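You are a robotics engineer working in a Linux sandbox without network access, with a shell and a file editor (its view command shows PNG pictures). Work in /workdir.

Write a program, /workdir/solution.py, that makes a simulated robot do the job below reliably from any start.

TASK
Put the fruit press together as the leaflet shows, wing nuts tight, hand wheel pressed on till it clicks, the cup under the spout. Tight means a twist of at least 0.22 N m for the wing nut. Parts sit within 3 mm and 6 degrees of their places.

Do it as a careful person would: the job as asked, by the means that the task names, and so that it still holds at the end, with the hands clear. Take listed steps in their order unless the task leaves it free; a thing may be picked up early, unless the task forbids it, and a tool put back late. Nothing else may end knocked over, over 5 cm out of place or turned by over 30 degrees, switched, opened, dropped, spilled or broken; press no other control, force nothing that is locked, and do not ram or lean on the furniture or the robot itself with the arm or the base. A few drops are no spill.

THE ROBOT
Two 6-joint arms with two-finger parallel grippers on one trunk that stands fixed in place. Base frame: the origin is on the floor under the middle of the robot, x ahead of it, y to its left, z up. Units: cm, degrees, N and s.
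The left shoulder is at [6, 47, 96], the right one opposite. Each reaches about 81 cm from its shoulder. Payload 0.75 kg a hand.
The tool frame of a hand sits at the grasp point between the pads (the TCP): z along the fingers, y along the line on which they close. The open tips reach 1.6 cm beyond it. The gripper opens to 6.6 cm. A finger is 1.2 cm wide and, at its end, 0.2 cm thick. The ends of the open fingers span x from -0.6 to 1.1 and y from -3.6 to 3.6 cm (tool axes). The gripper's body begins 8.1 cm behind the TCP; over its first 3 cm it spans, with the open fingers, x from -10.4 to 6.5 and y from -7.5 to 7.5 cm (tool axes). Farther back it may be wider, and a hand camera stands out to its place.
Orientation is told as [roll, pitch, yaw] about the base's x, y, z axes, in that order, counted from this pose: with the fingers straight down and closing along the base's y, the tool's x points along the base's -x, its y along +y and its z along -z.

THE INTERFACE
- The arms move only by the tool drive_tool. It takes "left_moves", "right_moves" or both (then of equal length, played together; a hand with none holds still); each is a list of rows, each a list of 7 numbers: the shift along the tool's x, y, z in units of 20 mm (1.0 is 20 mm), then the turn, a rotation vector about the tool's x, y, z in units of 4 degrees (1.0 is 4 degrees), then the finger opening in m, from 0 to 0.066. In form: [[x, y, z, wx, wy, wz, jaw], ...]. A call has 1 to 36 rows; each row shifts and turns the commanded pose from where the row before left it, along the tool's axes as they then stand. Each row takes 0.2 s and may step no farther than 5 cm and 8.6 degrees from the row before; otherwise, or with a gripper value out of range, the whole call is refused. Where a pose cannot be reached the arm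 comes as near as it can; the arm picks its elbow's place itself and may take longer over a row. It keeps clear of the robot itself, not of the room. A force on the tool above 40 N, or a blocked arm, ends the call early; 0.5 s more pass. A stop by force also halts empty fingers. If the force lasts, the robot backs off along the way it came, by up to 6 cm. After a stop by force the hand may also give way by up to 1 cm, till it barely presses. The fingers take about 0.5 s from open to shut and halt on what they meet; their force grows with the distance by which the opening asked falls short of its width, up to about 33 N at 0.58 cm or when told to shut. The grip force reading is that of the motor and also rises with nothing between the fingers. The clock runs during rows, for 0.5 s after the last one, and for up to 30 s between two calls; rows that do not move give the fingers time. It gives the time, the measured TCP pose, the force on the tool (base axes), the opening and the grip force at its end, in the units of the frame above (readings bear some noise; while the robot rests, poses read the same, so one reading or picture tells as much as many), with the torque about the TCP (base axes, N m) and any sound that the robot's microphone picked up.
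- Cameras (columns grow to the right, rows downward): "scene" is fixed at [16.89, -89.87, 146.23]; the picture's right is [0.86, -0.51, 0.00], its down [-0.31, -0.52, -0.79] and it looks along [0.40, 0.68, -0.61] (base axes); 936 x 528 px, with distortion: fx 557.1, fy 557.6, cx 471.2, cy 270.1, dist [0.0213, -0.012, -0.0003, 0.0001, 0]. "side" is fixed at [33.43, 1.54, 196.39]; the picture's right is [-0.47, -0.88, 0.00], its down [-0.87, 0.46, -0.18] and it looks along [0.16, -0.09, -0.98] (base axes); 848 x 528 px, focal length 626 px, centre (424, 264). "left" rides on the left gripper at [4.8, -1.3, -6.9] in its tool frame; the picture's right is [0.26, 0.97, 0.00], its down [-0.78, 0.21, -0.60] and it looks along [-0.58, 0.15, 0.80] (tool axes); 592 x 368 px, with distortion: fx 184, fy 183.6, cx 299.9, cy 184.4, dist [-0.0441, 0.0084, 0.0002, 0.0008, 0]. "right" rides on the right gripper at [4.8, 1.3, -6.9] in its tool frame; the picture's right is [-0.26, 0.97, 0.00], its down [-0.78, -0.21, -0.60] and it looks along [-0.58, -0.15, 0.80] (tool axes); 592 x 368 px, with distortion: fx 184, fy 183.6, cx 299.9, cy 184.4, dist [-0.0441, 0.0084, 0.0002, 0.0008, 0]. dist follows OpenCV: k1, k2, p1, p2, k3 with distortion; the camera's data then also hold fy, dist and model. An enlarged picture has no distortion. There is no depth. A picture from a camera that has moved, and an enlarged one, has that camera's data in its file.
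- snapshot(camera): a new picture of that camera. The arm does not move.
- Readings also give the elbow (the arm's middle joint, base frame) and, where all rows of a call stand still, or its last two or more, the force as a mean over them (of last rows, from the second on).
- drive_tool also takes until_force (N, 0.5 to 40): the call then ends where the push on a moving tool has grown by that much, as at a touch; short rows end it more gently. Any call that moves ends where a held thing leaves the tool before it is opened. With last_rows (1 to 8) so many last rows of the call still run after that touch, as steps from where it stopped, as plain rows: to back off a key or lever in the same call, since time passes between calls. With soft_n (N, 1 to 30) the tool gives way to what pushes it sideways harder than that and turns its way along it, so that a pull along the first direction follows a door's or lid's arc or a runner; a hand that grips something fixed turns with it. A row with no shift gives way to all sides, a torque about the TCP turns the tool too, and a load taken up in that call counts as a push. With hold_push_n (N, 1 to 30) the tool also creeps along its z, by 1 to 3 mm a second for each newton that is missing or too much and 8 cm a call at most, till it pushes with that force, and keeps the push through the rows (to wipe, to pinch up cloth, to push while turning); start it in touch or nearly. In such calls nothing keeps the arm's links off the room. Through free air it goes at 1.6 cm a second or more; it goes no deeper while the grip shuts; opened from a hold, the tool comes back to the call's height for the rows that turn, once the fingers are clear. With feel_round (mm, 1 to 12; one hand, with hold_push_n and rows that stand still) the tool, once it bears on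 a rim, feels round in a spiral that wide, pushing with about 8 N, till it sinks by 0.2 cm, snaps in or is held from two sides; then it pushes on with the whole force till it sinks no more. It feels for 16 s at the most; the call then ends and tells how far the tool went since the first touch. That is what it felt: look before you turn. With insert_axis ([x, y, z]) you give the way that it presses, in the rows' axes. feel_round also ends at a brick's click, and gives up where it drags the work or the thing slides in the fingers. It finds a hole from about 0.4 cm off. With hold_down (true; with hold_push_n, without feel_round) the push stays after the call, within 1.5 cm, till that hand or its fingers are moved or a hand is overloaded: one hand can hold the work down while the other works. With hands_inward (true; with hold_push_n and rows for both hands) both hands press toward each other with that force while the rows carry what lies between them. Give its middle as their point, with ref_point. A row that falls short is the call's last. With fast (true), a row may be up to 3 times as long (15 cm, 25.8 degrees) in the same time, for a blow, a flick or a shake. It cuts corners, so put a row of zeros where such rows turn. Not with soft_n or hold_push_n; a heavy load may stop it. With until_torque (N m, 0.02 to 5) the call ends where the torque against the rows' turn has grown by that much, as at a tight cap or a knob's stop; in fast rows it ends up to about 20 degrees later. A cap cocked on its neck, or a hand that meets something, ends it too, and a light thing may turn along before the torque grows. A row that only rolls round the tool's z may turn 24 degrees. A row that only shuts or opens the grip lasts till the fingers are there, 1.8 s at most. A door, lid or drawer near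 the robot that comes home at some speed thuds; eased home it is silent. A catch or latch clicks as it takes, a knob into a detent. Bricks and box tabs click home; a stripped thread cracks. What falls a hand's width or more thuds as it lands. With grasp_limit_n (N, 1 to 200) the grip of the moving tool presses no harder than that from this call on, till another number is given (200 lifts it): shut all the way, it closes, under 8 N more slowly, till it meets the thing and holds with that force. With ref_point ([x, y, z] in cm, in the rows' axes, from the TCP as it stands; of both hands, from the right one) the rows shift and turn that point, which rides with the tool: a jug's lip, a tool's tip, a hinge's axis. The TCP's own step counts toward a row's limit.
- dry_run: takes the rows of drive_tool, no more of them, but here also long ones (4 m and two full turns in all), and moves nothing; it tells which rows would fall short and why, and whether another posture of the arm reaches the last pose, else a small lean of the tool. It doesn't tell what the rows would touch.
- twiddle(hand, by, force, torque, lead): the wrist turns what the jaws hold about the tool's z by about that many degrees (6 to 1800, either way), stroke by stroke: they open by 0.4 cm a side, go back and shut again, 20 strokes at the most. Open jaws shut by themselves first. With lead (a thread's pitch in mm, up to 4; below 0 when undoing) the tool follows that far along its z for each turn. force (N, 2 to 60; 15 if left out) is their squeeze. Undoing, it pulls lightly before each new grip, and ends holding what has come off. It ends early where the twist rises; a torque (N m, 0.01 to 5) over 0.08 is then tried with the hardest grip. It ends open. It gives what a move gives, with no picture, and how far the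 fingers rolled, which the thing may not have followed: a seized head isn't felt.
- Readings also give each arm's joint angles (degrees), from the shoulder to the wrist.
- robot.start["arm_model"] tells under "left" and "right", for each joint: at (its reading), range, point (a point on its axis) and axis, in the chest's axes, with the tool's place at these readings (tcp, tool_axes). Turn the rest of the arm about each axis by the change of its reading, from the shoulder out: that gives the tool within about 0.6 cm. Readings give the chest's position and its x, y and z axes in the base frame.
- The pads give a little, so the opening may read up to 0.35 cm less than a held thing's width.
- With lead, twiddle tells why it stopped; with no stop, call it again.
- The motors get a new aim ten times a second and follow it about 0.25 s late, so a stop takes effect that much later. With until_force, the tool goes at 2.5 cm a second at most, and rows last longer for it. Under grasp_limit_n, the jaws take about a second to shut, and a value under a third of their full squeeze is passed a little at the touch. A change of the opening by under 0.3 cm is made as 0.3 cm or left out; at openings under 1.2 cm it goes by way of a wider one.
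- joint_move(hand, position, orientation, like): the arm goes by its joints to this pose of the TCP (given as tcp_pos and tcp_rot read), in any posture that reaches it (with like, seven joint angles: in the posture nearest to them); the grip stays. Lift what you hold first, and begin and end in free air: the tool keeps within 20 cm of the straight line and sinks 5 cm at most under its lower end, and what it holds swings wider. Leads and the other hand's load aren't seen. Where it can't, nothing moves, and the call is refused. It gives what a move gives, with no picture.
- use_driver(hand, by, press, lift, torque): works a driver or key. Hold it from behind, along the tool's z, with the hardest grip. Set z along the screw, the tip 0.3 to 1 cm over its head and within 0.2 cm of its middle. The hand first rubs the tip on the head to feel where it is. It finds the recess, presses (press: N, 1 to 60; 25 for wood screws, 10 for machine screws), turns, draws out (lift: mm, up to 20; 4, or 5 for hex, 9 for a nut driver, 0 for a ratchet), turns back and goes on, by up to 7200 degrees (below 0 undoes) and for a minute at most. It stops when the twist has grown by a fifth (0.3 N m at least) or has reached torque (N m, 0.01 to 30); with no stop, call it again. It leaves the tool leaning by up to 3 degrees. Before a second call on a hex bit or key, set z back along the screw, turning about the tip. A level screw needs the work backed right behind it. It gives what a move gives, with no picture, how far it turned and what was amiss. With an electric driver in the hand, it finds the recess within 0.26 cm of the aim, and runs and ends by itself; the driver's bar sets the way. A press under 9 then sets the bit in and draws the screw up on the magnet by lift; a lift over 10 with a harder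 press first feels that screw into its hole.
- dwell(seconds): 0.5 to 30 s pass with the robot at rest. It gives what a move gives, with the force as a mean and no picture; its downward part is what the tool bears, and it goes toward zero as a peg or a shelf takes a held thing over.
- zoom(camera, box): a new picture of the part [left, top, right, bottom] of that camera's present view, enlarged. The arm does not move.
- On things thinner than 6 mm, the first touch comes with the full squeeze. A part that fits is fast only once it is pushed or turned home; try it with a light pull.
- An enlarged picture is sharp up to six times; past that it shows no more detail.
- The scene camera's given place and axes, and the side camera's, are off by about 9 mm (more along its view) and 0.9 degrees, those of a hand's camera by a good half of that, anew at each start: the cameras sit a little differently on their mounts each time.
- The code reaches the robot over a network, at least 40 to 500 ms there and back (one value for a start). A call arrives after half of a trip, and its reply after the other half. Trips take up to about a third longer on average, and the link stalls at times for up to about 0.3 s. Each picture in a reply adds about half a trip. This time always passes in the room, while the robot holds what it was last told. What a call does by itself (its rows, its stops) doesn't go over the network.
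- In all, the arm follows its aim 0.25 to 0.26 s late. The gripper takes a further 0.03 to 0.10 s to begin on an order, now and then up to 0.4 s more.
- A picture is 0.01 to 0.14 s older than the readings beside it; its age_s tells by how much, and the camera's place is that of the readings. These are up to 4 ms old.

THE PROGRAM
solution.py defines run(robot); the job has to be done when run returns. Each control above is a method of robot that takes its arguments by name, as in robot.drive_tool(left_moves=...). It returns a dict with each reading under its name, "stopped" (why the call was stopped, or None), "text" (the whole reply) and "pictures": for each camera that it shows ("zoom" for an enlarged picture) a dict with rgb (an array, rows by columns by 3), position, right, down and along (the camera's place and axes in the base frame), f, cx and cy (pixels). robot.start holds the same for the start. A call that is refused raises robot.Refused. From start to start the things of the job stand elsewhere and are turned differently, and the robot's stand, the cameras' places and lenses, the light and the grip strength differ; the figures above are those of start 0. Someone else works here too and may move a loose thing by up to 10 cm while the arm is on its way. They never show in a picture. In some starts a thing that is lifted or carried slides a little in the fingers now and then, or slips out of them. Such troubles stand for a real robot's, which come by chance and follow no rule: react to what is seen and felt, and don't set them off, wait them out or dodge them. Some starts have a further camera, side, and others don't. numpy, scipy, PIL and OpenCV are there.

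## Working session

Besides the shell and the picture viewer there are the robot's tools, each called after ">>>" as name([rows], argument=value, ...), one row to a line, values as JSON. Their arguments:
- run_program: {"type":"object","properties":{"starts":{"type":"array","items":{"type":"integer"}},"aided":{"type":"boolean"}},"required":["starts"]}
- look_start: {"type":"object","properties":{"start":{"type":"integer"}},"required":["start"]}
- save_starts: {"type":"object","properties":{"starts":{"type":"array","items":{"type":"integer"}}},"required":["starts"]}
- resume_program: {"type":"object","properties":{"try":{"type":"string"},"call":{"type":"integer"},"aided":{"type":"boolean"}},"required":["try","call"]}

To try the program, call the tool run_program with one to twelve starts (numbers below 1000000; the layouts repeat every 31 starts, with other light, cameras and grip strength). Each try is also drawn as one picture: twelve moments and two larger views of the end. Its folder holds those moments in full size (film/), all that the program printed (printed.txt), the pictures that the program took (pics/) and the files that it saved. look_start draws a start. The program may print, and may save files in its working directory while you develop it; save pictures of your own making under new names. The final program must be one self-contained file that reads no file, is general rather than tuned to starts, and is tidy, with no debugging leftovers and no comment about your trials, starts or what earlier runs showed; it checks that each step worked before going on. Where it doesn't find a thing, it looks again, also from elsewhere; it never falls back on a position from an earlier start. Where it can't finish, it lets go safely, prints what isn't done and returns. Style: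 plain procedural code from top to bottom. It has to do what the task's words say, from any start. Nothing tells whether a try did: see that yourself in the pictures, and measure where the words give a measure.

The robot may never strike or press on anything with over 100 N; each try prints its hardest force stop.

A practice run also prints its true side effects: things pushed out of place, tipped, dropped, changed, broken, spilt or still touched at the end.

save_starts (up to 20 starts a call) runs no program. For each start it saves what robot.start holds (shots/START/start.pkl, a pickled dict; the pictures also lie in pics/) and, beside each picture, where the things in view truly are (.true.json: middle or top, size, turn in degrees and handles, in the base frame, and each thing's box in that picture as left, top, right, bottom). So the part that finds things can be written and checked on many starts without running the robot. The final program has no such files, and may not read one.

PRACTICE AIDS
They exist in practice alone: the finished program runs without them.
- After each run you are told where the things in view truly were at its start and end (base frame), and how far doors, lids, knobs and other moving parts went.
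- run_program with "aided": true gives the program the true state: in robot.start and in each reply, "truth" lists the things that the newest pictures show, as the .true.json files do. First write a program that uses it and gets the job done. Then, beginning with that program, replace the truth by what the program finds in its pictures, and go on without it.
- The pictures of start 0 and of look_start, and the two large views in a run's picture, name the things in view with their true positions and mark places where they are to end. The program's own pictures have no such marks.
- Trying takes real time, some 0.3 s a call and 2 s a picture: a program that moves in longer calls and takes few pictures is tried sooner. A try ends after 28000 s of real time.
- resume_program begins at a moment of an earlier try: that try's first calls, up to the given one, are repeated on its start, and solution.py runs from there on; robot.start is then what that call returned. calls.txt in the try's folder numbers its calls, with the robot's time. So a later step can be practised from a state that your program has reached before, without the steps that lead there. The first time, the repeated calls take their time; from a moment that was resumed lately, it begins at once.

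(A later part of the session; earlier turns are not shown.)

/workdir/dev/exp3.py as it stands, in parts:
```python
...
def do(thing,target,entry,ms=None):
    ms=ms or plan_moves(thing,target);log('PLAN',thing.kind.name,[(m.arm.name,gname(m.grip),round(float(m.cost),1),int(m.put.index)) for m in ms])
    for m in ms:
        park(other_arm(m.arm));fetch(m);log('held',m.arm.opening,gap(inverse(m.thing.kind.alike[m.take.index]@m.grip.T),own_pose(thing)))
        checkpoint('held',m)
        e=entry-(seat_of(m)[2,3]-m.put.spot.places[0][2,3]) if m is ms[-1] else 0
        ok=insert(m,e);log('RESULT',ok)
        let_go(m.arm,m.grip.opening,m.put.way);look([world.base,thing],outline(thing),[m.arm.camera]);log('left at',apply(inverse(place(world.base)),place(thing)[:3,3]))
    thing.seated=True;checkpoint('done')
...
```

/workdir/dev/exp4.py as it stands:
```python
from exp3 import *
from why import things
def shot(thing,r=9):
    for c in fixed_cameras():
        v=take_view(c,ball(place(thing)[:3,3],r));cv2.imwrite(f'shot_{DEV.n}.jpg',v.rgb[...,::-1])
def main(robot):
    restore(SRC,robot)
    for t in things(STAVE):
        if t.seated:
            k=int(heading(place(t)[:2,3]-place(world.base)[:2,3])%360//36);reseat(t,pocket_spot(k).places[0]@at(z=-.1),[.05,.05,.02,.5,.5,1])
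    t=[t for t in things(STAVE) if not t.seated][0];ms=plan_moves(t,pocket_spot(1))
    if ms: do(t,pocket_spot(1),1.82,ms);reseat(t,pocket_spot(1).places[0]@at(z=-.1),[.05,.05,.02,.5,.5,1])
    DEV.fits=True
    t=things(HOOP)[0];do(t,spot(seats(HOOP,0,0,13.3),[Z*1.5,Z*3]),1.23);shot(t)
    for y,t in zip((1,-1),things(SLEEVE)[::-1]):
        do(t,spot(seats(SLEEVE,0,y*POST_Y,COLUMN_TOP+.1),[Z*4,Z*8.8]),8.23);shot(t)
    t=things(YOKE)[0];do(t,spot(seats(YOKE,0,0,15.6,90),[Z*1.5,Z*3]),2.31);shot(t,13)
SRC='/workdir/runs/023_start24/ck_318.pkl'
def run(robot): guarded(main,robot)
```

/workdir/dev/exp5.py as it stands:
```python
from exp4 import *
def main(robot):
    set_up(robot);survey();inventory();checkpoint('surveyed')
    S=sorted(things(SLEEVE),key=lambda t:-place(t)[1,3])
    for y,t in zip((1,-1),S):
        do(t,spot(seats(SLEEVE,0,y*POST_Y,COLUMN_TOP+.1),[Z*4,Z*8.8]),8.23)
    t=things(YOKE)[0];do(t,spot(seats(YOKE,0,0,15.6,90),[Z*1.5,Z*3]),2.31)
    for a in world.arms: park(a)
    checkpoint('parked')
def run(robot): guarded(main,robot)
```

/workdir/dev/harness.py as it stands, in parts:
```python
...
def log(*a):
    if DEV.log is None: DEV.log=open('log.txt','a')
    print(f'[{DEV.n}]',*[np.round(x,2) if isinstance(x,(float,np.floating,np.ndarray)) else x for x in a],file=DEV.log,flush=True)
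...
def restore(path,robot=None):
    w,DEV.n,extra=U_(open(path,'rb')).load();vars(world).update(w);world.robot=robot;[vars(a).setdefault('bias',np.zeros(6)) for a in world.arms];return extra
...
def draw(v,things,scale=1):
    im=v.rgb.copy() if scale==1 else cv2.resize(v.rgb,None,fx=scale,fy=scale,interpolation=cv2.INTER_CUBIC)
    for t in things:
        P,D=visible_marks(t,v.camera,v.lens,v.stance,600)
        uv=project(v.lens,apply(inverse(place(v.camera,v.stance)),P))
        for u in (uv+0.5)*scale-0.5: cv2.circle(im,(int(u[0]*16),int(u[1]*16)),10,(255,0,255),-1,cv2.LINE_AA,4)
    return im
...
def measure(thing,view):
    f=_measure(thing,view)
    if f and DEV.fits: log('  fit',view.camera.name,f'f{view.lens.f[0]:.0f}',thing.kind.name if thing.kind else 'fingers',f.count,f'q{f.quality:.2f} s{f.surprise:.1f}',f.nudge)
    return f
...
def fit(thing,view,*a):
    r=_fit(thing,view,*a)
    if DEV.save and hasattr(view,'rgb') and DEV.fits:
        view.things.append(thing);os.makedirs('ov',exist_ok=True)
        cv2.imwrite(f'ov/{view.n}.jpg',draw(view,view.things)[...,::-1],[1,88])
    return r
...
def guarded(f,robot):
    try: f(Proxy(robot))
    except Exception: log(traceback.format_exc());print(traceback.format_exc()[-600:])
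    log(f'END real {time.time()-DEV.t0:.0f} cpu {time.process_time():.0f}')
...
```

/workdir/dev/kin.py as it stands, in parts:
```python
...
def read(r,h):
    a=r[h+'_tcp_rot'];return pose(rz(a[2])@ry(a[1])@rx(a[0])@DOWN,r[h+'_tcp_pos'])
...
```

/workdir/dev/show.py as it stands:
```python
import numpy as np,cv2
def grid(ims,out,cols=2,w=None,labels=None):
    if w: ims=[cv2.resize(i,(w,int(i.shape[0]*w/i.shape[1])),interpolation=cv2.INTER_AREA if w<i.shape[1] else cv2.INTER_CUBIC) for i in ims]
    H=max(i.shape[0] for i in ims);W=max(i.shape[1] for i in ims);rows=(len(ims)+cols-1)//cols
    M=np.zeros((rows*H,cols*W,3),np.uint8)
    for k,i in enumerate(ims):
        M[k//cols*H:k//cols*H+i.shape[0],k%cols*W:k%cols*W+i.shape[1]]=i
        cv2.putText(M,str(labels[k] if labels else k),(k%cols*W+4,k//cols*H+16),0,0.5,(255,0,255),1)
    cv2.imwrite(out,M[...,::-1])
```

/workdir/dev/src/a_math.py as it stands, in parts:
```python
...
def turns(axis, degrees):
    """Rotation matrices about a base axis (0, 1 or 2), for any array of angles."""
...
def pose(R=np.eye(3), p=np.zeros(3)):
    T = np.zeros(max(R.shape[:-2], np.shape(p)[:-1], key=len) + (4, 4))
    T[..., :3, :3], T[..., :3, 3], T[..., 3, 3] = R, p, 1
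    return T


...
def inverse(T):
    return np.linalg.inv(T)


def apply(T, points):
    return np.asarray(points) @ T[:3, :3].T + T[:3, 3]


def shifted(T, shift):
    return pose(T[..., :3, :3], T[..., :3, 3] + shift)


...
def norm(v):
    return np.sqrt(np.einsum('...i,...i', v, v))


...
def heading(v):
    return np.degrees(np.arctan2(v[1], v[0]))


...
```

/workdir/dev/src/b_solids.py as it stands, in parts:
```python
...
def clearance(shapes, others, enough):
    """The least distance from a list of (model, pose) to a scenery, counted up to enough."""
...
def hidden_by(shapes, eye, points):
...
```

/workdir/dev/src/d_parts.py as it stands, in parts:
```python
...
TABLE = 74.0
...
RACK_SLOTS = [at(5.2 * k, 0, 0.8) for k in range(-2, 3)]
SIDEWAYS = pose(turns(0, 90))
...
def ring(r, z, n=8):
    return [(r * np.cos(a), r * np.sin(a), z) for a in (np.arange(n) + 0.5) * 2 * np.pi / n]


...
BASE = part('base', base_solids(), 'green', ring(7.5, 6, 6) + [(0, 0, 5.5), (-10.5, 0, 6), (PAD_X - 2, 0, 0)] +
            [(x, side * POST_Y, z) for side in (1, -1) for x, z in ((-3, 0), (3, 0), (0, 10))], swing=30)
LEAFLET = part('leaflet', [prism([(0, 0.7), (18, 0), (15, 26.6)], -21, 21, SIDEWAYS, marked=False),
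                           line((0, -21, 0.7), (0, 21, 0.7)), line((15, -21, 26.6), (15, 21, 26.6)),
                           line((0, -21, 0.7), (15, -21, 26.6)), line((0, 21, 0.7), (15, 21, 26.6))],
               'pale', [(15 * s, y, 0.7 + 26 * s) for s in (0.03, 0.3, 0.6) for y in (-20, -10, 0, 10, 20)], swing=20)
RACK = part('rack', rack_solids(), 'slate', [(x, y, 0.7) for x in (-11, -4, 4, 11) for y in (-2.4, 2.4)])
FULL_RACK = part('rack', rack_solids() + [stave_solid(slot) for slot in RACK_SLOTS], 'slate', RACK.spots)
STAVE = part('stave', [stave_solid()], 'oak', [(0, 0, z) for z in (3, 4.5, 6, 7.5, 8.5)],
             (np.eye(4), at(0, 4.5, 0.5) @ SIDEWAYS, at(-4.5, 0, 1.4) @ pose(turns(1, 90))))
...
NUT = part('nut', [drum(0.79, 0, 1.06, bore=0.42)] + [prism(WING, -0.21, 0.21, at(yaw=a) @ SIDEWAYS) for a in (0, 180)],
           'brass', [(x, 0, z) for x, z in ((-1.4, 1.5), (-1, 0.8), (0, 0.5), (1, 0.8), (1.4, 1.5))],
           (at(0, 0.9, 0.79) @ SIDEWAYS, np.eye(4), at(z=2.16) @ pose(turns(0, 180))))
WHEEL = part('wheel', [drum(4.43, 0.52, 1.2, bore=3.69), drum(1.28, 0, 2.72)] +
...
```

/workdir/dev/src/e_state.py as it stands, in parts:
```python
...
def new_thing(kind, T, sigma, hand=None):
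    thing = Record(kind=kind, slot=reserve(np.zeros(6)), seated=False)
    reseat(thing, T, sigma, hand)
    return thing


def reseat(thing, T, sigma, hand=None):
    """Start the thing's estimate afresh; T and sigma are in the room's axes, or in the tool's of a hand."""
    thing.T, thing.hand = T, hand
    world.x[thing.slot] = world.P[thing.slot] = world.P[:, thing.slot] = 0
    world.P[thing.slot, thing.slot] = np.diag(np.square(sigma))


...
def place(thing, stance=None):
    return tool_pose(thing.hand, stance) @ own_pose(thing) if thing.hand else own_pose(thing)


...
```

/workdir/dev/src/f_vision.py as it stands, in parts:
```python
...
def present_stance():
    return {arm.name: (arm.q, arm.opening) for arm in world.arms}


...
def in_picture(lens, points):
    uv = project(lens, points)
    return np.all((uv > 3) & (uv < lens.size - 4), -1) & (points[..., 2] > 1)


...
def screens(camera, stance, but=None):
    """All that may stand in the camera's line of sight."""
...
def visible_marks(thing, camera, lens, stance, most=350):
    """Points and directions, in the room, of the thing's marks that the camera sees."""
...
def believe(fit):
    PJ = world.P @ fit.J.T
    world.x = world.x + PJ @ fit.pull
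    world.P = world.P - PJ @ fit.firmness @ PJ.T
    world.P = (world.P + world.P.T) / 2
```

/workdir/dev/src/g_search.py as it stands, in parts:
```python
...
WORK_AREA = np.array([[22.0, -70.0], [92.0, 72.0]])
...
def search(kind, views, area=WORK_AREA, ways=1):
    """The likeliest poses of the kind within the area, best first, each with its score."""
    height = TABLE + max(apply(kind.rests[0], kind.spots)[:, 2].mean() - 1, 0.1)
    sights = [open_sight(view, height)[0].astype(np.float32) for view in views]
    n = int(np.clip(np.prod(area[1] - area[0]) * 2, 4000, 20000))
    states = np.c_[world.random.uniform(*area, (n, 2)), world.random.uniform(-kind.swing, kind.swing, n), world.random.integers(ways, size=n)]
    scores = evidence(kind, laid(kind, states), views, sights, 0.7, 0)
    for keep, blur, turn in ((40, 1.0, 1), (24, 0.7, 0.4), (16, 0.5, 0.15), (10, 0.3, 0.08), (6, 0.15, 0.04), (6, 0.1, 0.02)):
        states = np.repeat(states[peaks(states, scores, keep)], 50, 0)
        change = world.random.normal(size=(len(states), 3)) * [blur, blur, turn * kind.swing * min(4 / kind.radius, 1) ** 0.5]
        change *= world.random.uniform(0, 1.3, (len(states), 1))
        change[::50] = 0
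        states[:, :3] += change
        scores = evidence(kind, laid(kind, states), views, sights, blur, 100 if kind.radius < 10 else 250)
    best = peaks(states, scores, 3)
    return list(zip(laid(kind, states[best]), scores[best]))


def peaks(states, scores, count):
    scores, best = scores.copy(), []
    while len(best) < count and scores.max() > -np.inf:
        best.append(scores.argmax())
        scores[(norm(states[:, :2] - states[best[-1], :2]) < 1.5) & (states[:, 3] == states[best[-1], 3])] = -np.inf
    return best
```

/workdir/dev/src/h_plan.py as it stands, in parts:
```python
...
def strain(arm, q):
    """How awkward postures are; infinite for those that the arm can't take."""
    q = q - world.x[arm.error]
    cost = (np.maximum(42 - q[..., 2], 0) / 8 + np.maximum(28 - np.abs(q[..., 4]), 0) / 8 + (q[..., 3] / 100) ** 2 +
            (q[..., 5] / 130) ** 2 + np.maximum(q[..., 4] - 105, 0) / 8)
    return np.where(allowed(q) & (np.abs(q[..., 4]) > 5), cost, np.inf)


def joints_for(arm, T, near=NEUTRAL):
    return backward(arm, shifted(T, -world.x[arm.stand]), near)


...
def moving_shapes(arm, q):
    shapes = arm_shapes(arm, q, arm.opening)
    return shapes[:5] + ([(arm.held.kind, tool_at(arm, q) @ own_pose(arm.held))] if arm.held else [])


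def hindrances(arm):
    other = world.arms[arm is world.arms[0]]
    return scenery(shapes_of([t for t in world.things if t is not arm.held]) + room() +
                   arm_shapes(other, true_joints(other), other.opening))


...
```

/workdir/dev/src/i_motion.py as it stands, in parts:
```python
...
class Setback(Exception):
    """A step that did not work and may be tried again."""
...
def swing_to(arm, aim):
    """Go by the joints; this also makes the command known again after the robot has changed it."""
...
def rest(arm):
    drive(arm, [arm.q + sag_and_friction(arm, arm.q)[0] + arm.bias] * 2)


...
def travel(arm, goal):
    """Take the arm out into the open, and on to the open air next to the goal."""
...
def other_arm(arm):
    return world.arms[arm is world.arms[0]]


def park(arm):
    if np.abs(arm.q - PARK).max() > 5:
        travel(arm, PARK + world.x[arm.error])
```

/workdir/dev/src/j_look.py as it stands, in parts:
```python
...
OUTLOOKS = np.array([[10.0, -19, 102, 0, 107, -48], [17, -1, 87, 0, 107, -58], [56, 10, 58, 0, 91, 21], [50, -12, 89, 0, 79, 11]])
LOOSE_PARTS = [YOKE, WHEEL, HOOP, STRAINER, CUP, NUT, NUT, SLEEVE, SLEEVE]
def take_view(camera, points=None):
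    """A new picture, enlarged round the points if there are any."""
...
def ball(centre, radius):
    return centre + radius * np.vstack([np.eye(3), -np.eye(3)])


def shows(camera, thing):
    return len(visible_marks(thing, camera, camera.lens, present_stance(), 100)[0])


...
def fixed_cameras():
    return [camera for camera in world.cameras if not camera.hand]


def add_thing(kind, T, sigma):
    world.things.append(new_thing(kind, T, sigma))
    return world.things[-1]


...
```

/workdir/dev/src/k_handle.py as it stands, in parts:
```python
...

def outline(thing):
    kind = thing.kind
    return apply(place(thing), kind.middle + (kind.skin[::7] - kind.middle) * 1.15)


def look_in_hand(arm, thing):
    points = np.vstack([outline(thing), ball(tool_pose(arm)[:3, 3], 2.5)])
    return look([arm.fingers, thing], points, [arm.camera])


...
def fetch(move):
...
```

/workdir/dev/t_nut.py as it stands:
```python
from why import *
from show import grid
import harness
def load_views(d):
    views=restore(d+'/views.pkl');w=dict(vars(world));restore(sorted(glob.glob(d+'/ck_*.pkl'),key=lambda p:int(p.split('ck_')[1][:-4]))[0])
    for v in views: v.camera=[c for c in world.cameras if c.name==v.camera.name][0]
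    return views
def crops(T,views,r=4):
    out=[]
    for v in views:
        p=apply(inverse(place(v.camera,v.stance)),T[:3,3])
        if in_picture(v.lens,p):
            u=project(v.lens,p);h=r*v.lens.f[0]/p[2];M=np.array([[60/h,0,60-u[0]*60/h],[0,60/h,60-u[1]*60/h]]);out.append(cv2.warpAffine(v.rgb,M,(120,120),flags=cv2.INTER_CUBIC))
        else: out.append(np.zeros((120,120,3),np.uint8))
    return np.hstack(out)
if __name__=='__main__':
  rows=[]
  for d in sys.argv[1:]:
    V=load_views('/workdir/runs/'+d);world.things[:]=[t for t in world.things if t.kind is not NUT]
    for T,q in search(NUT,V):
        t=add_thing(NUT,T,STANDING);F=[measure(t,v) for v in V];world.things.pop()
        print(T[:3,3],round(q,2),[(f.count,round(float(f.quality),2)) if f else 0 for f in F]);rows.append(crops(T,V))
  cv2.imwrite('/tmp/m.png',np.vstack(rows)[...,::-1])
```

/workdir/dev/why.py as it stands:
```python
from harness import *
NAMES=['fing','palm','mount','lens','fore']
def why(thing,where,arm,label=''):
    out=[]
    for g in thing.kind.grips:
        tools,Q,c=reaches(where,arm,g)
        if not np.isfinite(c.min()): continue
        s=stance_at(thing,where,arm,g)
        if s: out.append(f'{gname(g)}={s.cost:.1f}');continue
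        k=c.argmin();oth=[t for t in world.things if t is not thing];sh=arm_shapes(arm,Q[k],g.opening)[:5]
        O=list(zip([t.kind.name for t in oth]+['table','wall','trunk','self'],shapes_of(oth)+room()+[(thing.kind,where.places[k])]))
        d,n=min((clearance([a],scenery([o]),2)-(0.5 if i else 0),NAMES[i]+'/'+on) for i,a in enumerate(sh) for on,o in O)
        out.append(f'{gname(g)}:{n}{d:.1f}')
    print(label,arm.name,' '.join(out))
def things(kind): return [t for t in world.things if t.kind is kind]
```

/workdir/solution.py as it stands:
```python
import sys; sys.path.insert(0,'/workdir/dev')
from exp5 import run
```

View /tmp/m.png

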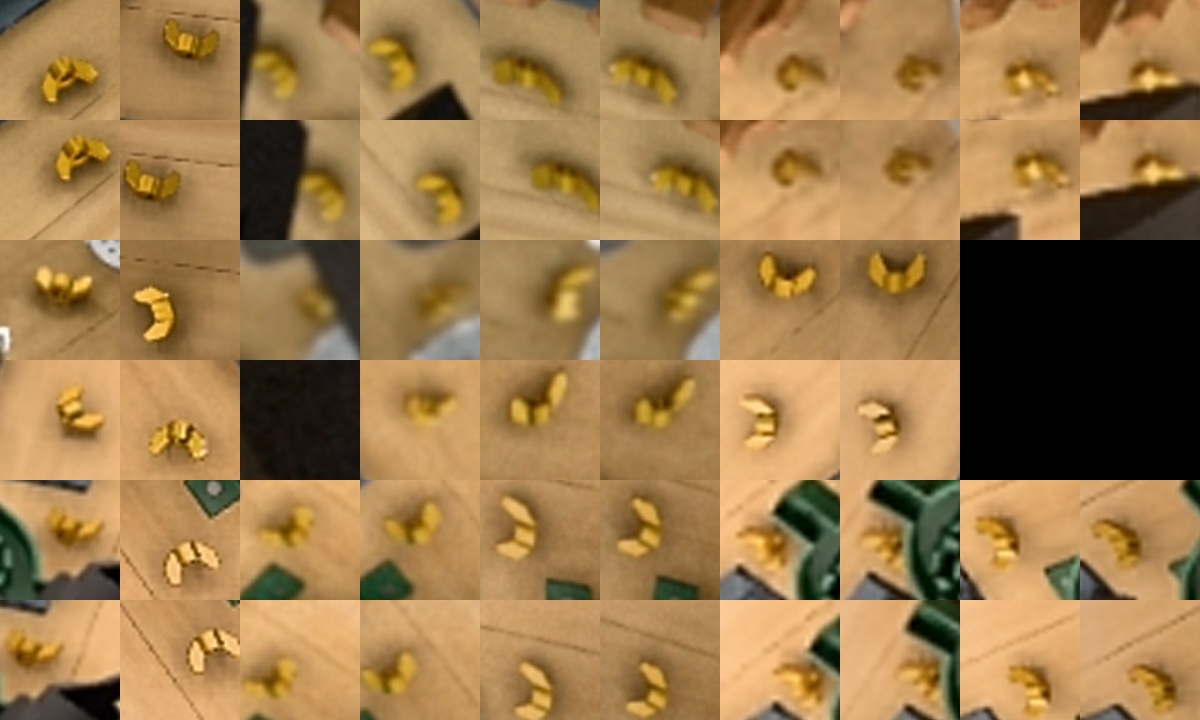

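```bash
cd /workdir/dev; cat > exp6.py <<'EOF'
from exp4 import *
def main(robot):
    restore('/workdir/runs/025_start3/ck_24.pkl',robot);V=[]
    for arm,p in zip(world.arms,([43.5,-16,75],[32,28,75])):
        V+=[take_view(c,ball(np.array(p),4)) for c in fixed_cameras()]
        for az,tilt in ((0,0),(0,45),(70*arm.mirror[0],55)):
            T=pose(turns(2,az)@turns(1,180-tilt),np.array(p)+[0,0,13 if tilt<1 else 9]);T=shifted(T,-T[:3,2]*3)
            try: travel(arm,joints_for(arm,T))
            except Setback as e: log(e);continue
            rest(arm);V.append(take_view(arm.camera,ball(np.array(p),4)))
        park(arm)
    with open('views.pkl','wb') as f: P_(f).dump((vars(world),DEV.n,V))
    from show import grid
    grid([v.rgb for v in V],'/tmp/m.png',cols=4,w=450)
def run(robot): guarded(main,robot)
EOF
sed -i 's/exp5/exp6/' ../solution.py
```

```text
(no output)
```

>>> resume_program(try="025_start3", call=24, aided=true)

```text
start 3: the program ran to its end; ended at 71 s after 25 calls; force stops 0; side effects: none; picture: runs/026_start3/film.png
truly, at the start (base frame, cm): oak stave middle [41.4, 33.8, 79.3], turned -92.0 degrees; oak stave middle [41.2, 28.6, 79.3], turned -92.0 degrees; oak stave middle [41.1, 23.4, 79.3], turned -92.0 degrees; oak stave middle [40.9, 18.2, 79.3], turned -92.0 degrees; oak stave middle [40.7, 13.1, 79.3], turned -92.0 degrees; oak stave middle [46.0, -24.6, 79.3], turned -90.0 degrees; oak stave middle [46.0, -29.8, 79.3], turned -90.0 degrees; oak stave middle [46.0, -35.0, 79.3], turned -90.0 degrees; oak stave middle [46.0, -40.2, 79.3], turned -90.0 degrees; oak stave middle [46.0, -45.4, 79.3], turned -90.0 degrees; post sleeve middle [66.9, 7.2, 77.0], turned 16.0 degrees; post sleeve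 middle [58.2, -36.1, 77.0], turned -13.0 degrees; strainer disc middle [36.8, 45.5, 75.5], turned 5.0 degrees; basket hoop middle [60.3, -23.6, 74.7], turned 107.0 degrees; press yoke middle [57.3, 35.2, 79.3], turned -96.0 degrees; enamel juice cup middle [40.5, 4.9, 75.9], turned -95.0 degrees
truly, at the end (base frame, cm): oak stave middle [41.4, 33.8, 79.3], turned -92.0 degrees; oak stave middle [41.2, 28.6, 79.3], turned -92.0 degrees; oak stave middle [41.1, 23.4, 79.3], turned -92.0 degrees; oak stave middle [40.9, 18.2, 79.3], turned -92.0 degrees; oak stave middle [40.7, 13.1, 79.3], turned -92.0 degrees; oak stave middle [46.0, -24.6, 79.3], turned -90.0 degrees; oak stave middle [46.0, -29.8, 79.3], turned -90.0 degrees; oak stave middle [46.0, -35.0, 79.3], turned -90.0 degrees; oak stave middle [46.0, -40.2, 79.3], turned -90.0 degrees; oak stave middle [46.0, -45.4, 79.3], turned -90.0 degrees; post sleeve middle [66.9, 7.2, 77.0], turned 16.0 degrees; post sleeve middle [58.2, -36.1, 77.0], turned -13.0 degrees; strainer disc middle [36.8, 45.5, 75.5], turned 5.0 degrees; basket hoop middle [60.3, -23.6, 74.7], turned 107.0 degrees; press yoke middle [57.3, 35.2, 79.3], turned -96.0 degrees; enamel juice cup middle [40.5, 4.9, 75.9], turned -95.0 degrees
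```

View /tmp/m.png

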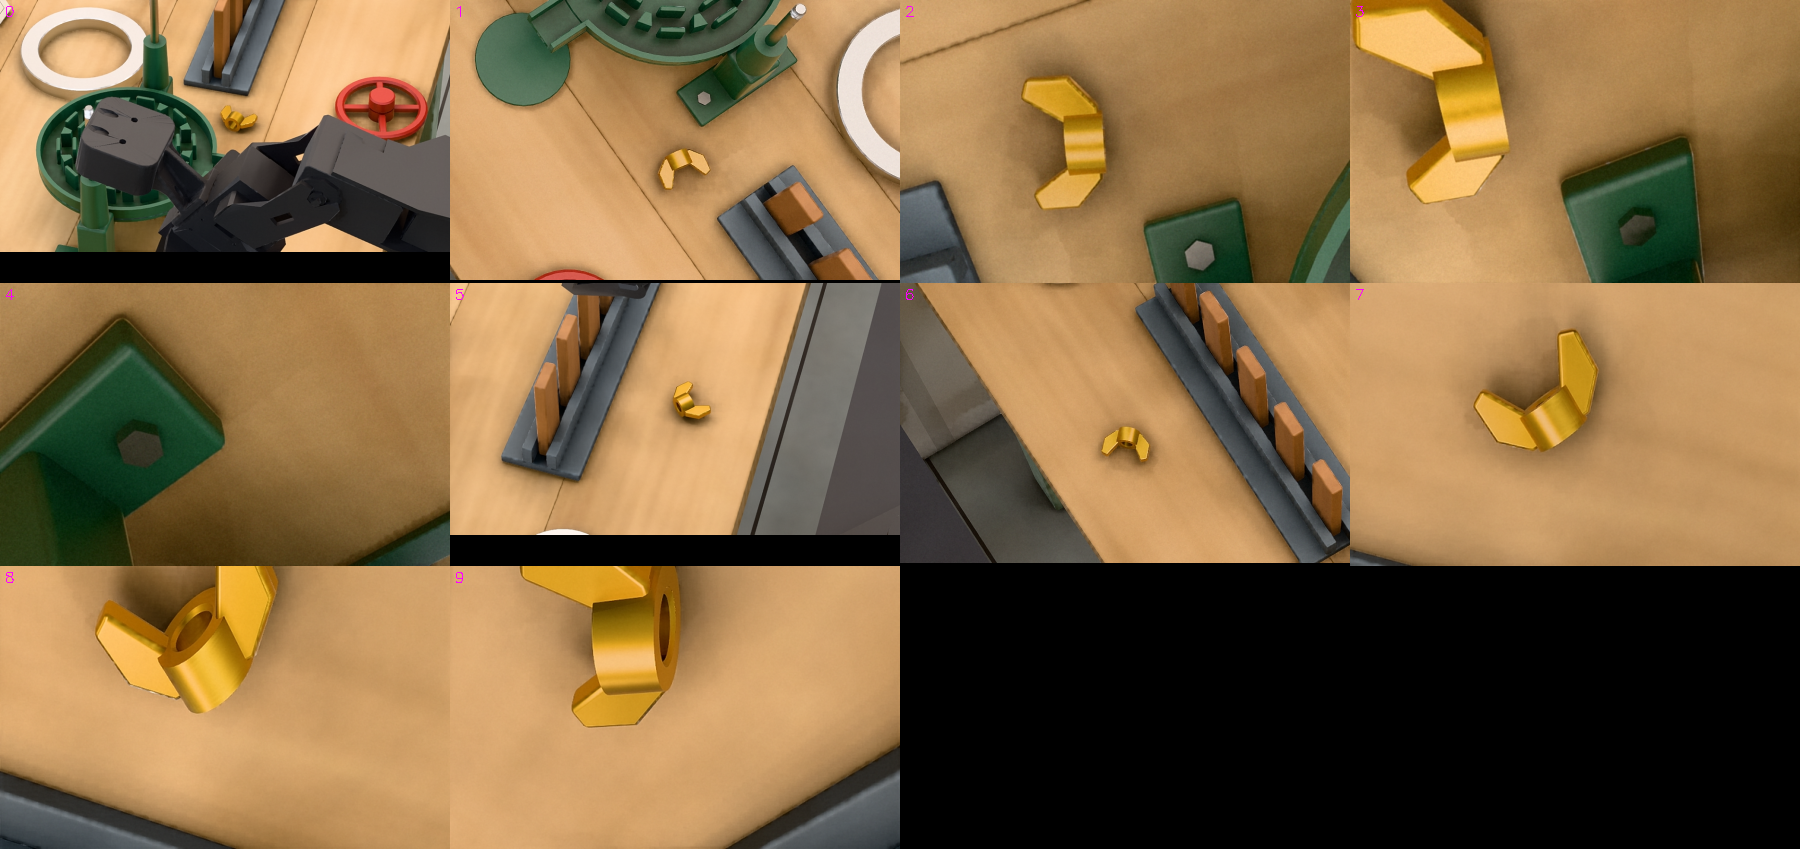

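```bash
cd /workdir/dev; python - <<'EOF'
from t_nut import *
V=restore('/workdir/runs/026_start3/views.pkl');world.things[:]=[t for t in world.things if t.kind is not NUT];DEV.save=False
ims=[]
for p,vs in (([43.5,-16],V[:5]),([32,28],V[5:])):
    for sub in (vs[:2],vs[2:3],vs):
        t0=time.time();R=search(NUT,sub,np.array(p)+[[-4,-4],[4,4]],3);print([(T[:3,3],round(heading(T[:,0])),round(q,2)) for T,q in R],time.time()-t0)
    t=add_thing(NUT,R[0][0],[1,1,.15,8,8,10])
    for v in vs+vs:
        f=measure(t,v)
        if f and f.count>30: print(round(f.quality,2),round(f.surprise,1),end=' | ');believe(f) if f.quality>.4 else 0
    print('\n',place(t));ims+=[draw(v,[t]) for v in vs]
grid(ims,'/tmp/m.png',cols=4,w=450)
EOF
```

```text
[(array([ 43.  , -16.58,  74.79]), -10, np.float64(0.97)), (array([ 47.93, -12.73,  76.16]), 2, np.float64(0.55)), (array([ 47.89, -12.76,  74.  ]), -180, np.float64(0.51))] 0.6086196899414062
[(array([ 41.73, -16.58,  74.79]), 31, np.float64(0.73)), (array([ 42.24, -17.1 ,  74.  ]), 37, np.float64(0.51)), (array([ 41.78, -16.9 ,  76.16]), 73, np.float64(0.48))] 0.22728276252746582
[(array([ 42.95, -16.55,  74.79]), -11, np.float64(0.83)), (array([ 41.85, -17.14,  74.  ]), -136, np.float64(0.56)), (array([ 44.72, -15.91,  74.79]), 121, np.float64(0.4))] 0.8673720359802246
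0.58 0.3 | 0.68 1.4 | 0.67 1.4 | 0.54 2.7 | 0.61 0.3 | 0.68 0.3 | 0.66 0.6 | 0.61 0.6 | 
 [[  0.98   0.01  -0.18  42.99]
 [ -0.18  -0.02  -0.98 -16.56]
 [ -0.01   1.    -0.02  74.96]
 [  0.     0.     0.     1.  ]]
[(array([31.94, 27.57, 74.79]), -42, np.float64(1.08)), (array([30.68, 27.67, 74.  ]), -160, np.float64(0.58)), (array([32.09, 25.57, 76.16]), -108, np.float64(0.49))] 0.6227929592132568
[(array([31.98, 27.38, 74.79]), -43, np.float64(1.09)), (array([31.39, 27.25, 74.  ]), 7, np.float64(0.67)), (array([30.28, 26.87, 74.79]), -165, np.float64(0.56))] 0.23768210411071777
[(array([31.99, 27.49, 74.79]), -42, np.float64(1.07)), (array([31.52, 27.18, 76.16]), -40, np.float64(0.63)), (array([30.5 , 27.67, 74.  ]), -152, np.float64(0.5))] 1.0223867893218994
0.63 0.5 | 0.54 0.9 | 0.67 1.3 | 0.63 0.6 | 0.47 0.6 | 0.61 0.3 | 0.55 0.3 | 0.69 0.4 | 0.62 0.3 | 0.45 0.7 | 
 [[ 0.73 -0.06 -0.68 31.93]
 [-0.68  0.03 -0.74 27.56]
 [ 0.07  1.   -0.02 74.83]
 [ 0.    0.    0.    1.  ]]
```

View /tmp/m.png

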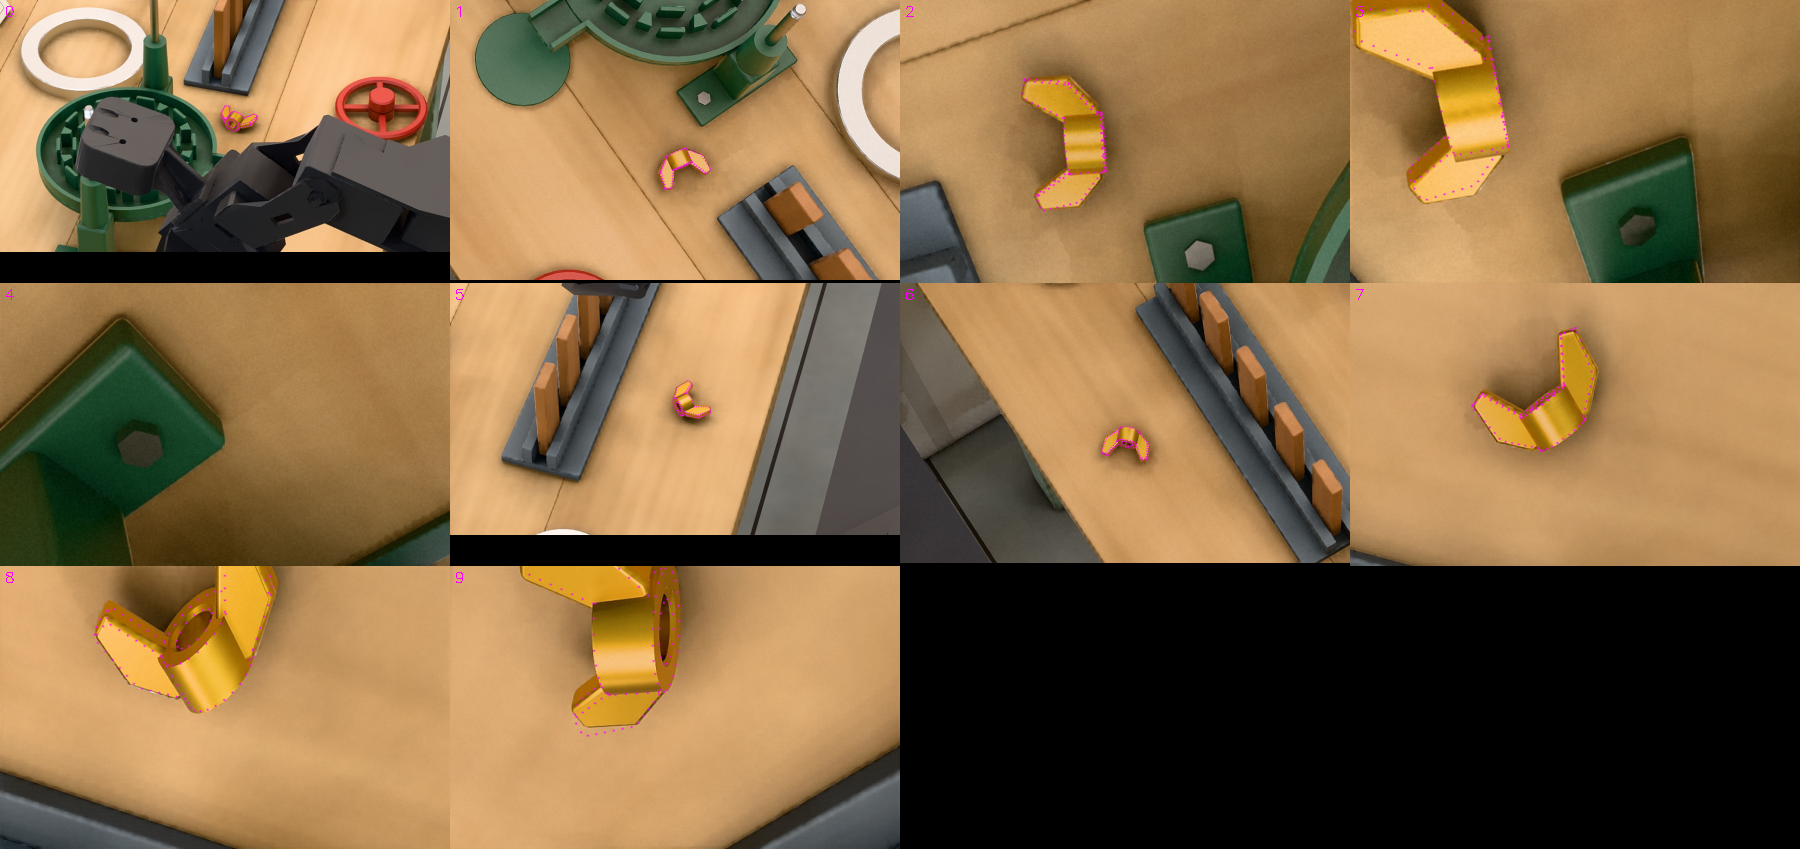

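```bash
cd /workdir/dev; python - <<'EOF'
s=open('src/j_look.py').read()
a=s.index("def shows");
s=s[:a]+'''def outline(kind, T, margin=1.15):
    return apply(T, kind.middle + (kind.skin[::7] - kind.middle) * margin)


def shows(camera, thing, stance=None):
    """How many of the thing's marks the camera sees, counted up to a hundred."""
    return len(visible_marks(thing, camera, camera.lens, stance or present_stance(), 100)[0])


def look(things, points, cameras):
    """Measure the things round the points with those cameras that see the last of them; tells how often that one fitted."""
    views = [take_view(camera, points) for camera in cameras if shows(camera, things[-1]) > 35]
    return [[fit(thing, view) for thing in things][-1] for view in views].count(True)


def fixed_cameras():
    return [camera for camera in world.cameras if not camera.hand]


def sees(camera, points, stance=None, but=None):
    """The share of the points that lie in the camera's open view."""
    stance = stance or present_stance()
    C = place(camera, stance)
    return np.mean(in_picture(camera.lens, apply(inverse(C), points)) & ~hidden_by(screens(camera, stance, but), C[:3, 3], points))


def watch(arm, points, but=None, across=np.zeros(3)):
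    """Take the hand to where its camera has the points in open view, if possible looking across that direction."""
    centre, size = points.mean(0), norm(points - points.mean(0)).max()
    azimuth, dip, roll, far = [g.ravel() for g in np.meshgrid(range(0, 360, 20), (10, 25, 40, 55, 70, 85), range(0, 360, 45), (15, 23, 34))]
    sight = turns(2, azimuth) @ turns(1, 90 + dip)
    R = sight @ turns(2, roll) @ turns(1, 18)
    Q = joints_for(arm, pose(R, centre - sight[:, :, 2] * (far + size)[:, None] - R @ arm.camera.T[:3, 3]))
    costs = strain(arm, Q) + norm(Q - arm.q) / 150 + far / 12 + 4 * (sight[:, :, 2] @ across) ** 2 + (not across.any()) * (85 - dip) / 40
    others, best = hindrances(arm), (np.inf, None)
    for k in np.argsort(costs)[:300]:
        if costs[k] < best[0] and clearance(moving_shapes(arm, Q[k]), others, 4.0) > 3.5:
            seen = sees(arm.camera, points, {**present_stance(), arm.name: (Q[k] - world.x[arm.error], arm.opening)}, but)
            if seen > 0.4 and costs[k] + 8 * (1 - seen) < best[0]:
                best = costs[k] + 8 * (1 - seen), Q[k]
    if best[1] is not None:
        travel(arm, best[1])
        rest(arm)
    return best[1] is not None


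def free_arms(point):
    return sorted([arm for arm in world.arms if not arm.held], key=lambda arm: norm(point - arm.shoulder))


def find(thing, views, area=WORK_AREA, ways=1):
    """Search the views for the thing and look closer at what may be it. If it is there, it joins the world's things."""
    kind = thing.kind
    for T, score in search(kind, views, area, ways):
        if score < 0.35:
            break
        frame, spots = ball(apply(T, kind.middle), kind.radius + 2.5), apply(T, kind.spots)
        cameras = [camera for camera in world.cameras if sees(camera, spots) > 0.7]
        cameras = cameras or [arm.camera for arm in free_arms(T[:3, 3])[:1] if watch(arm, spots)]
        close = [take_view(camera, frame) for camera in cameras]
        T, score = search(kind, close or views, T[:2, 3] + [[-3, -3], [3, 3]], ways)[0]
        before = world.x, world.P.copy()
        reseat(thing, T, STANDING)
        world.things.append(thing)
        verdicts = [fit(thing, view, 0.42) for view in close or views]
        if score > 0.55 and verdicts.count(True) >= max(verdicts.count(False), 1):
            return True
        world.things.pop()
        world.x, world.P = before
    return False


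def overview(move):
    """Pictures of the whole table from the fixed cameras and from several postures of each free arm."""
    views = [take_view(camera) for camera in fixed_cameras()]
    for arm in free_arms(np.zeros(3)):
        for q in OUTLOOKS * arm.mirror:
            move(arm, q)
            views.append(take_view(arm.camera))
            fit(arm.fingers, views[-1])
        move(arm, PARK)
    return views


def locate(thing, centre):
    """Find a thing that is not where it should be: near there, then from other sides, then anywhere."""
    world.things = [other for other in world.things if other is not thing]
    thing.seated, ways = False, len(thing.kind.rests)
    ground = at(*centre[:2], TABLE + 1)
    area, frame = centre[:2] + [[-14, -14], [14, 14]], apply(ground, ring(13 + thing.kind.radius / 2, 0))
    patch, views = apply(ground, ring(4, 0) + ring(10, 0)), []
    for arm in [None] + free_arms(centre):
        if arm is None or watch(arm, patch):
            views += [take_view(camera, frame) for camera in world.cameras if sees(camera, patch) > 0.2]
            if find(thing, views, area, ways):
                return
    for arm in free_arms(centre):
        park(arm)
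    if not find(thing, overview(travel), WORK_AREA, ways):
        raise Setback(f'the {thing.kind.name} was not found')


def add_thing(kind, T, sigma):
    world.things.append(new_thing(kind, T, sigma))
    return world.things[-1]


def find_base(views):
    guesses = sorted([search(BASE, [view])[0] + (view,) for view in views], key=lambda guess: -guess[1])
    world.base = add_thing(BASE, guesses[0][0], [6, 6, 0.02, 0.1, 0.1, 8])
    if sum(bool(fit(world.base, view, 0.4)) for _, _, view in guesses) < 2:
        raise Setback('the press was not found')


def survey():
    """Look over the table from all sides and find the press and its parts."""
    for arm in world.arms:
        swing_to(arm, (arm.q + PARK) / 2)
        swing_to(arm, PARK)
    views = overview(swing_to)
    find_base(views)
    press = place(world.base)[:2, 3]
    T, score = search(LEAFLET, views, press + [[12, -25], [32, 25]])[0]
    add_thing(LEAFLET, T if score > 0.6 else at(press[0] + 18, press[1], TABLE), STANDING)
    for kind in [FULL_RACK] * 2 + LOOSE_PARTS:
        thing = new_thing(kind, np.eye(4), STANDING)
        if find(thing, views):
            for view in views if kind is not NUT else []:
                fit(thing, view, 0.5)
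            if kind is FULL_RACK:
                thing.kind = RACK
                for slot in RACK_SLOTS:
                    add_thing(STAVE, place(thing) @ slot, [0.3, 0.3, 0.03, 1, 1, 2])
'''
open('src/j_look.py','w').write(s)
s=open('src/k_handle.py').read()
a=s.index("def outline");b=s.index("def look_in_hand")
s=s[:a]+s[b:]
s=s.replace("outline(thing)","outline(thing.kind, place(thing))")
open('src/k_handle.py','w').write(s)
s=open('src/g_search.py').read()
s=s.replace("best = peaks(states, scores, 3)","best = peaks(states, scores, 3, 3.5)").replace("def peaks(states, scores, count):","def peaks(states, scores, count, apart=1.5):").replace("states[best[-1], :2]) < 1.5)","states[best[-1], :2]) < apart)")
open('src/g_search.py','w').write(s)
s=open('src/d_parts.py').read()
s=s.replace("(at(0, 0.9, 0.79) @ SIDEWAYS,","(at(0, 0.9, 0.82) @ SIDEWAYS,")
open('src/d_parts.py','w').write(s)
s=open('exp3.py').read()
s=s.replace("outline(thing)","outline(thing.kind,place(thing))")
s=s.replace("""        park(other_arm(m.arm));fetch(m);log(""","""        park(other_arm(m.arm))
        try: fetch(m)
        except Setback as e:
            log('SETBACK',e);locate(thing,place(thing)[:3,3]);log('located',place(thing)[:3,3]);return do(thing,target,entry)
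        log(""")
open('exp3.py','w').write(s)
s=open('harness.py').read()
s+='''_search=search
def search(kind,views,area=WORK_AREA,ways=1):
    t0=time.process_time();R=_search(kind,views,area,ways)
    if kind is not BASE: log(' search',kind.name,len(views),'|'.join(f'{T[0,3]:.1f},{T[1,3]:.1f},{T[2,3]:.1f} {heading(T[:,0]):.0f} s{q:.2f}' for T,q in R[:2]),f'{time.process_time()-t0:.1f}s')
    return R
'''
open('harness.py','w').write(s)
EOF
sed -i 's/exp6/exp5/' ../solution.py; python -c "import exp5"
```

```text
(no output)
```

>>> run_program(starts=[24,3], aided=true)

```text
start 24: the program ran to its end; ended at 268 s after 134 calls; force stops 0; side effects: none; picture: runs/027_start24/film.png
truly, at the start (base frame, cm): oak stave middle [46.8, 39.7, 79.3], turned -73.0 degrees; oak stave middle [48.3, 34.7, 79.3], turned -73.0 degrees; oak stave middle [49.9, 29.7, 79.3], turned -73.0 degrees; oak stave middle [51.4, 24.8, 79.3], turned -73.0 degrees; oak stave middle [52.9, 19.8, 79.3], turned -73.0 degrees; oak stave middle [42.9, -15.0, 79.3], turned -92.0 degrees; oak stave middle [42.7, -20.1, 79.3], turned -92.0 degrees; oak stave middle [42.5, -25.3, 79.3], turned -92.0 degrees; oak stave middle [42.3, -30.5, 79.3], turned -92.0 degrees; oak stave middle [42.1, -35.7, 79.3], turned -92.0 degrees; post sleeve middle [30.8, 30.0, 77.0], turned 165.0 degrees; post sleeve middle [29.5, 10.4, 77.0], turned -160.0 degrees; strainer disc middle [36.3, 45.8, 75.5], turned 2.0 degrees; basket hoop middle [56.7, -22.2, 74.7], turned -113.0 degrees; press yoke middle [67.0, 37.6, 79.3], turned -68.0 degrees; enamel juice cup middle [33.4, 22.0, 75.9], turned 28.0 degrees
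truly, at the end (base frame, cm): oak stave middle [46.8, 39.7, 79.3], turned -73.0 degrees; oak stave middle [48.3, 34.7, 79.3], turned -73.0 degrees; oak stave middle [49.9, 29.7, 79.3], turned -73.0 degrees; oak stave middle [51.4, 24.8, 79.3], turned -73.0 degrees; oak stave middle [52.9, 19.8, 79.3], turned -73.0 degrees; oak stave middle [42.9, -15.0, 79.3], turned -92.0 degrees; oak stave middle [42.7, -20.1, 79.3], turned -92.0 degrees; oak stave middle [42.5, -25.3, 79.3], turned -92.0 degrees; oak stave middle [42.3, -30.5, 79.3], turned -92.0 degrees; oak stave middle [42.1, -35.7, 79.3], turned -92.0 degrees; post sleeve middle [50.0, 9.7, 88.8], turned 111.0 degrees; post sleeve middle [50.0, -9.8, 88.8], turned 177.0 degrees; strainer disc middle [36.3, 45.8, 75.5], turned 2.0 degrees; basket hoop middle [56.7, -22.2, 74.7], turned -113.0 degrees; press yoke middle [50.0, 0.1, 94.9], turned -90.0 degrees; enamel juice cup middle [33.4, 22.0, 75.9], turned 28.0 degrees

start 3: the program ran to its end; ended at 231 s after 125 calls; force stops 0; side effects: none; picture: runs/027_start3/film.png
truly, at the start (base frame, cm): oak stave middle [41.4, 33.8, 79.3], turned -92.0 degrees; oak stave middle [41.2, 28.6, 79.3], turned -92.0 degrees; oak stave middle [41.1, 23.4, 79.3], turned -92.0 degrees; oak stave middle [40.9, 18.2, 79.3], turned -92.0 degrees; oak stave middle [40.7, 13.1, 79.3], turned -92.0 degrees; oak stave middle [46.0, -24.6, 79.3], turned -90.0 degrees; oak stave middle [46.0, -29.8, 79.3], turned -90.0 degrees; oak stave middle [46.0, -35.0, 79.3], turned -90.0 degrees; oak stave middle [46.0, -40.2, 79.3], turned -90.0 degrees; oak stave middle [46.0, -45.4, 79.3], turned -90.0 degrees; post sleeve middle [66.9, 7.2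, 77.0], turned 16.0 degrees; post sleeve middle [58.2, -36.1, 77.0], turned -13.0 degrees; strainer disc middle [36.8, 45.5, 75.5], turned 5.0 degrees; basket hoop middle [60.3, -23.6, 74.7], turned 107.0 degrees; press yoke middle [57.3, 35.2, 79.3], turned -96.0 degrees; enamel juice cup middle [40.5, 4.9, 75.9], turned -95.0 degrees
truly, at the end (base frame, cm): oak stave middle [41.4, 33.8, 79.3], turned -92.0 degrees; oak stave middle [41.2, 28.6, 79.3], turned -92.0 degrees; oak stave middle [41.1, 23.4, 79.3], turned -92.0 degrees; oak stave middle [40.9, 18.2, 79.3], turned -92.0 degrees; oak stave middle [40.7, 13.1, 79.3], turned -92.0 degrees; oak stave middle [46.0, -24.6, 79.3], turned -90.0 degrees; oak stave middle [46.0, -29.8, 79.3], turned -90.0 degrees; oak stave middle [46.0, -35.0, 79.3], turned -90.0 degrees; oak stave middle [46.0, -40.2, 79.3], turned -90.0 degrees; oak stave middle [46.0, -45.4, 79.3], turned -90.0 degrees; post sleeve middle [66.9, 7.2, 77.0], turned 16.0 degrees; post sleeve middle [50.0, -14.8, 88.8], turned -28.0 degrees; strainer disc middle [36.8, 45.5, 75.5], turned 5.0 degrees; basket hoop middle [60.3, -23.6, 74.7], turned 107.0 degrees; press yoke middle [50.0, -4.8, 94.2], turned -90.0 degrees; enamel juice cup middle [40.5, 4.9, 75.9], turned -95.0 degrees
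```

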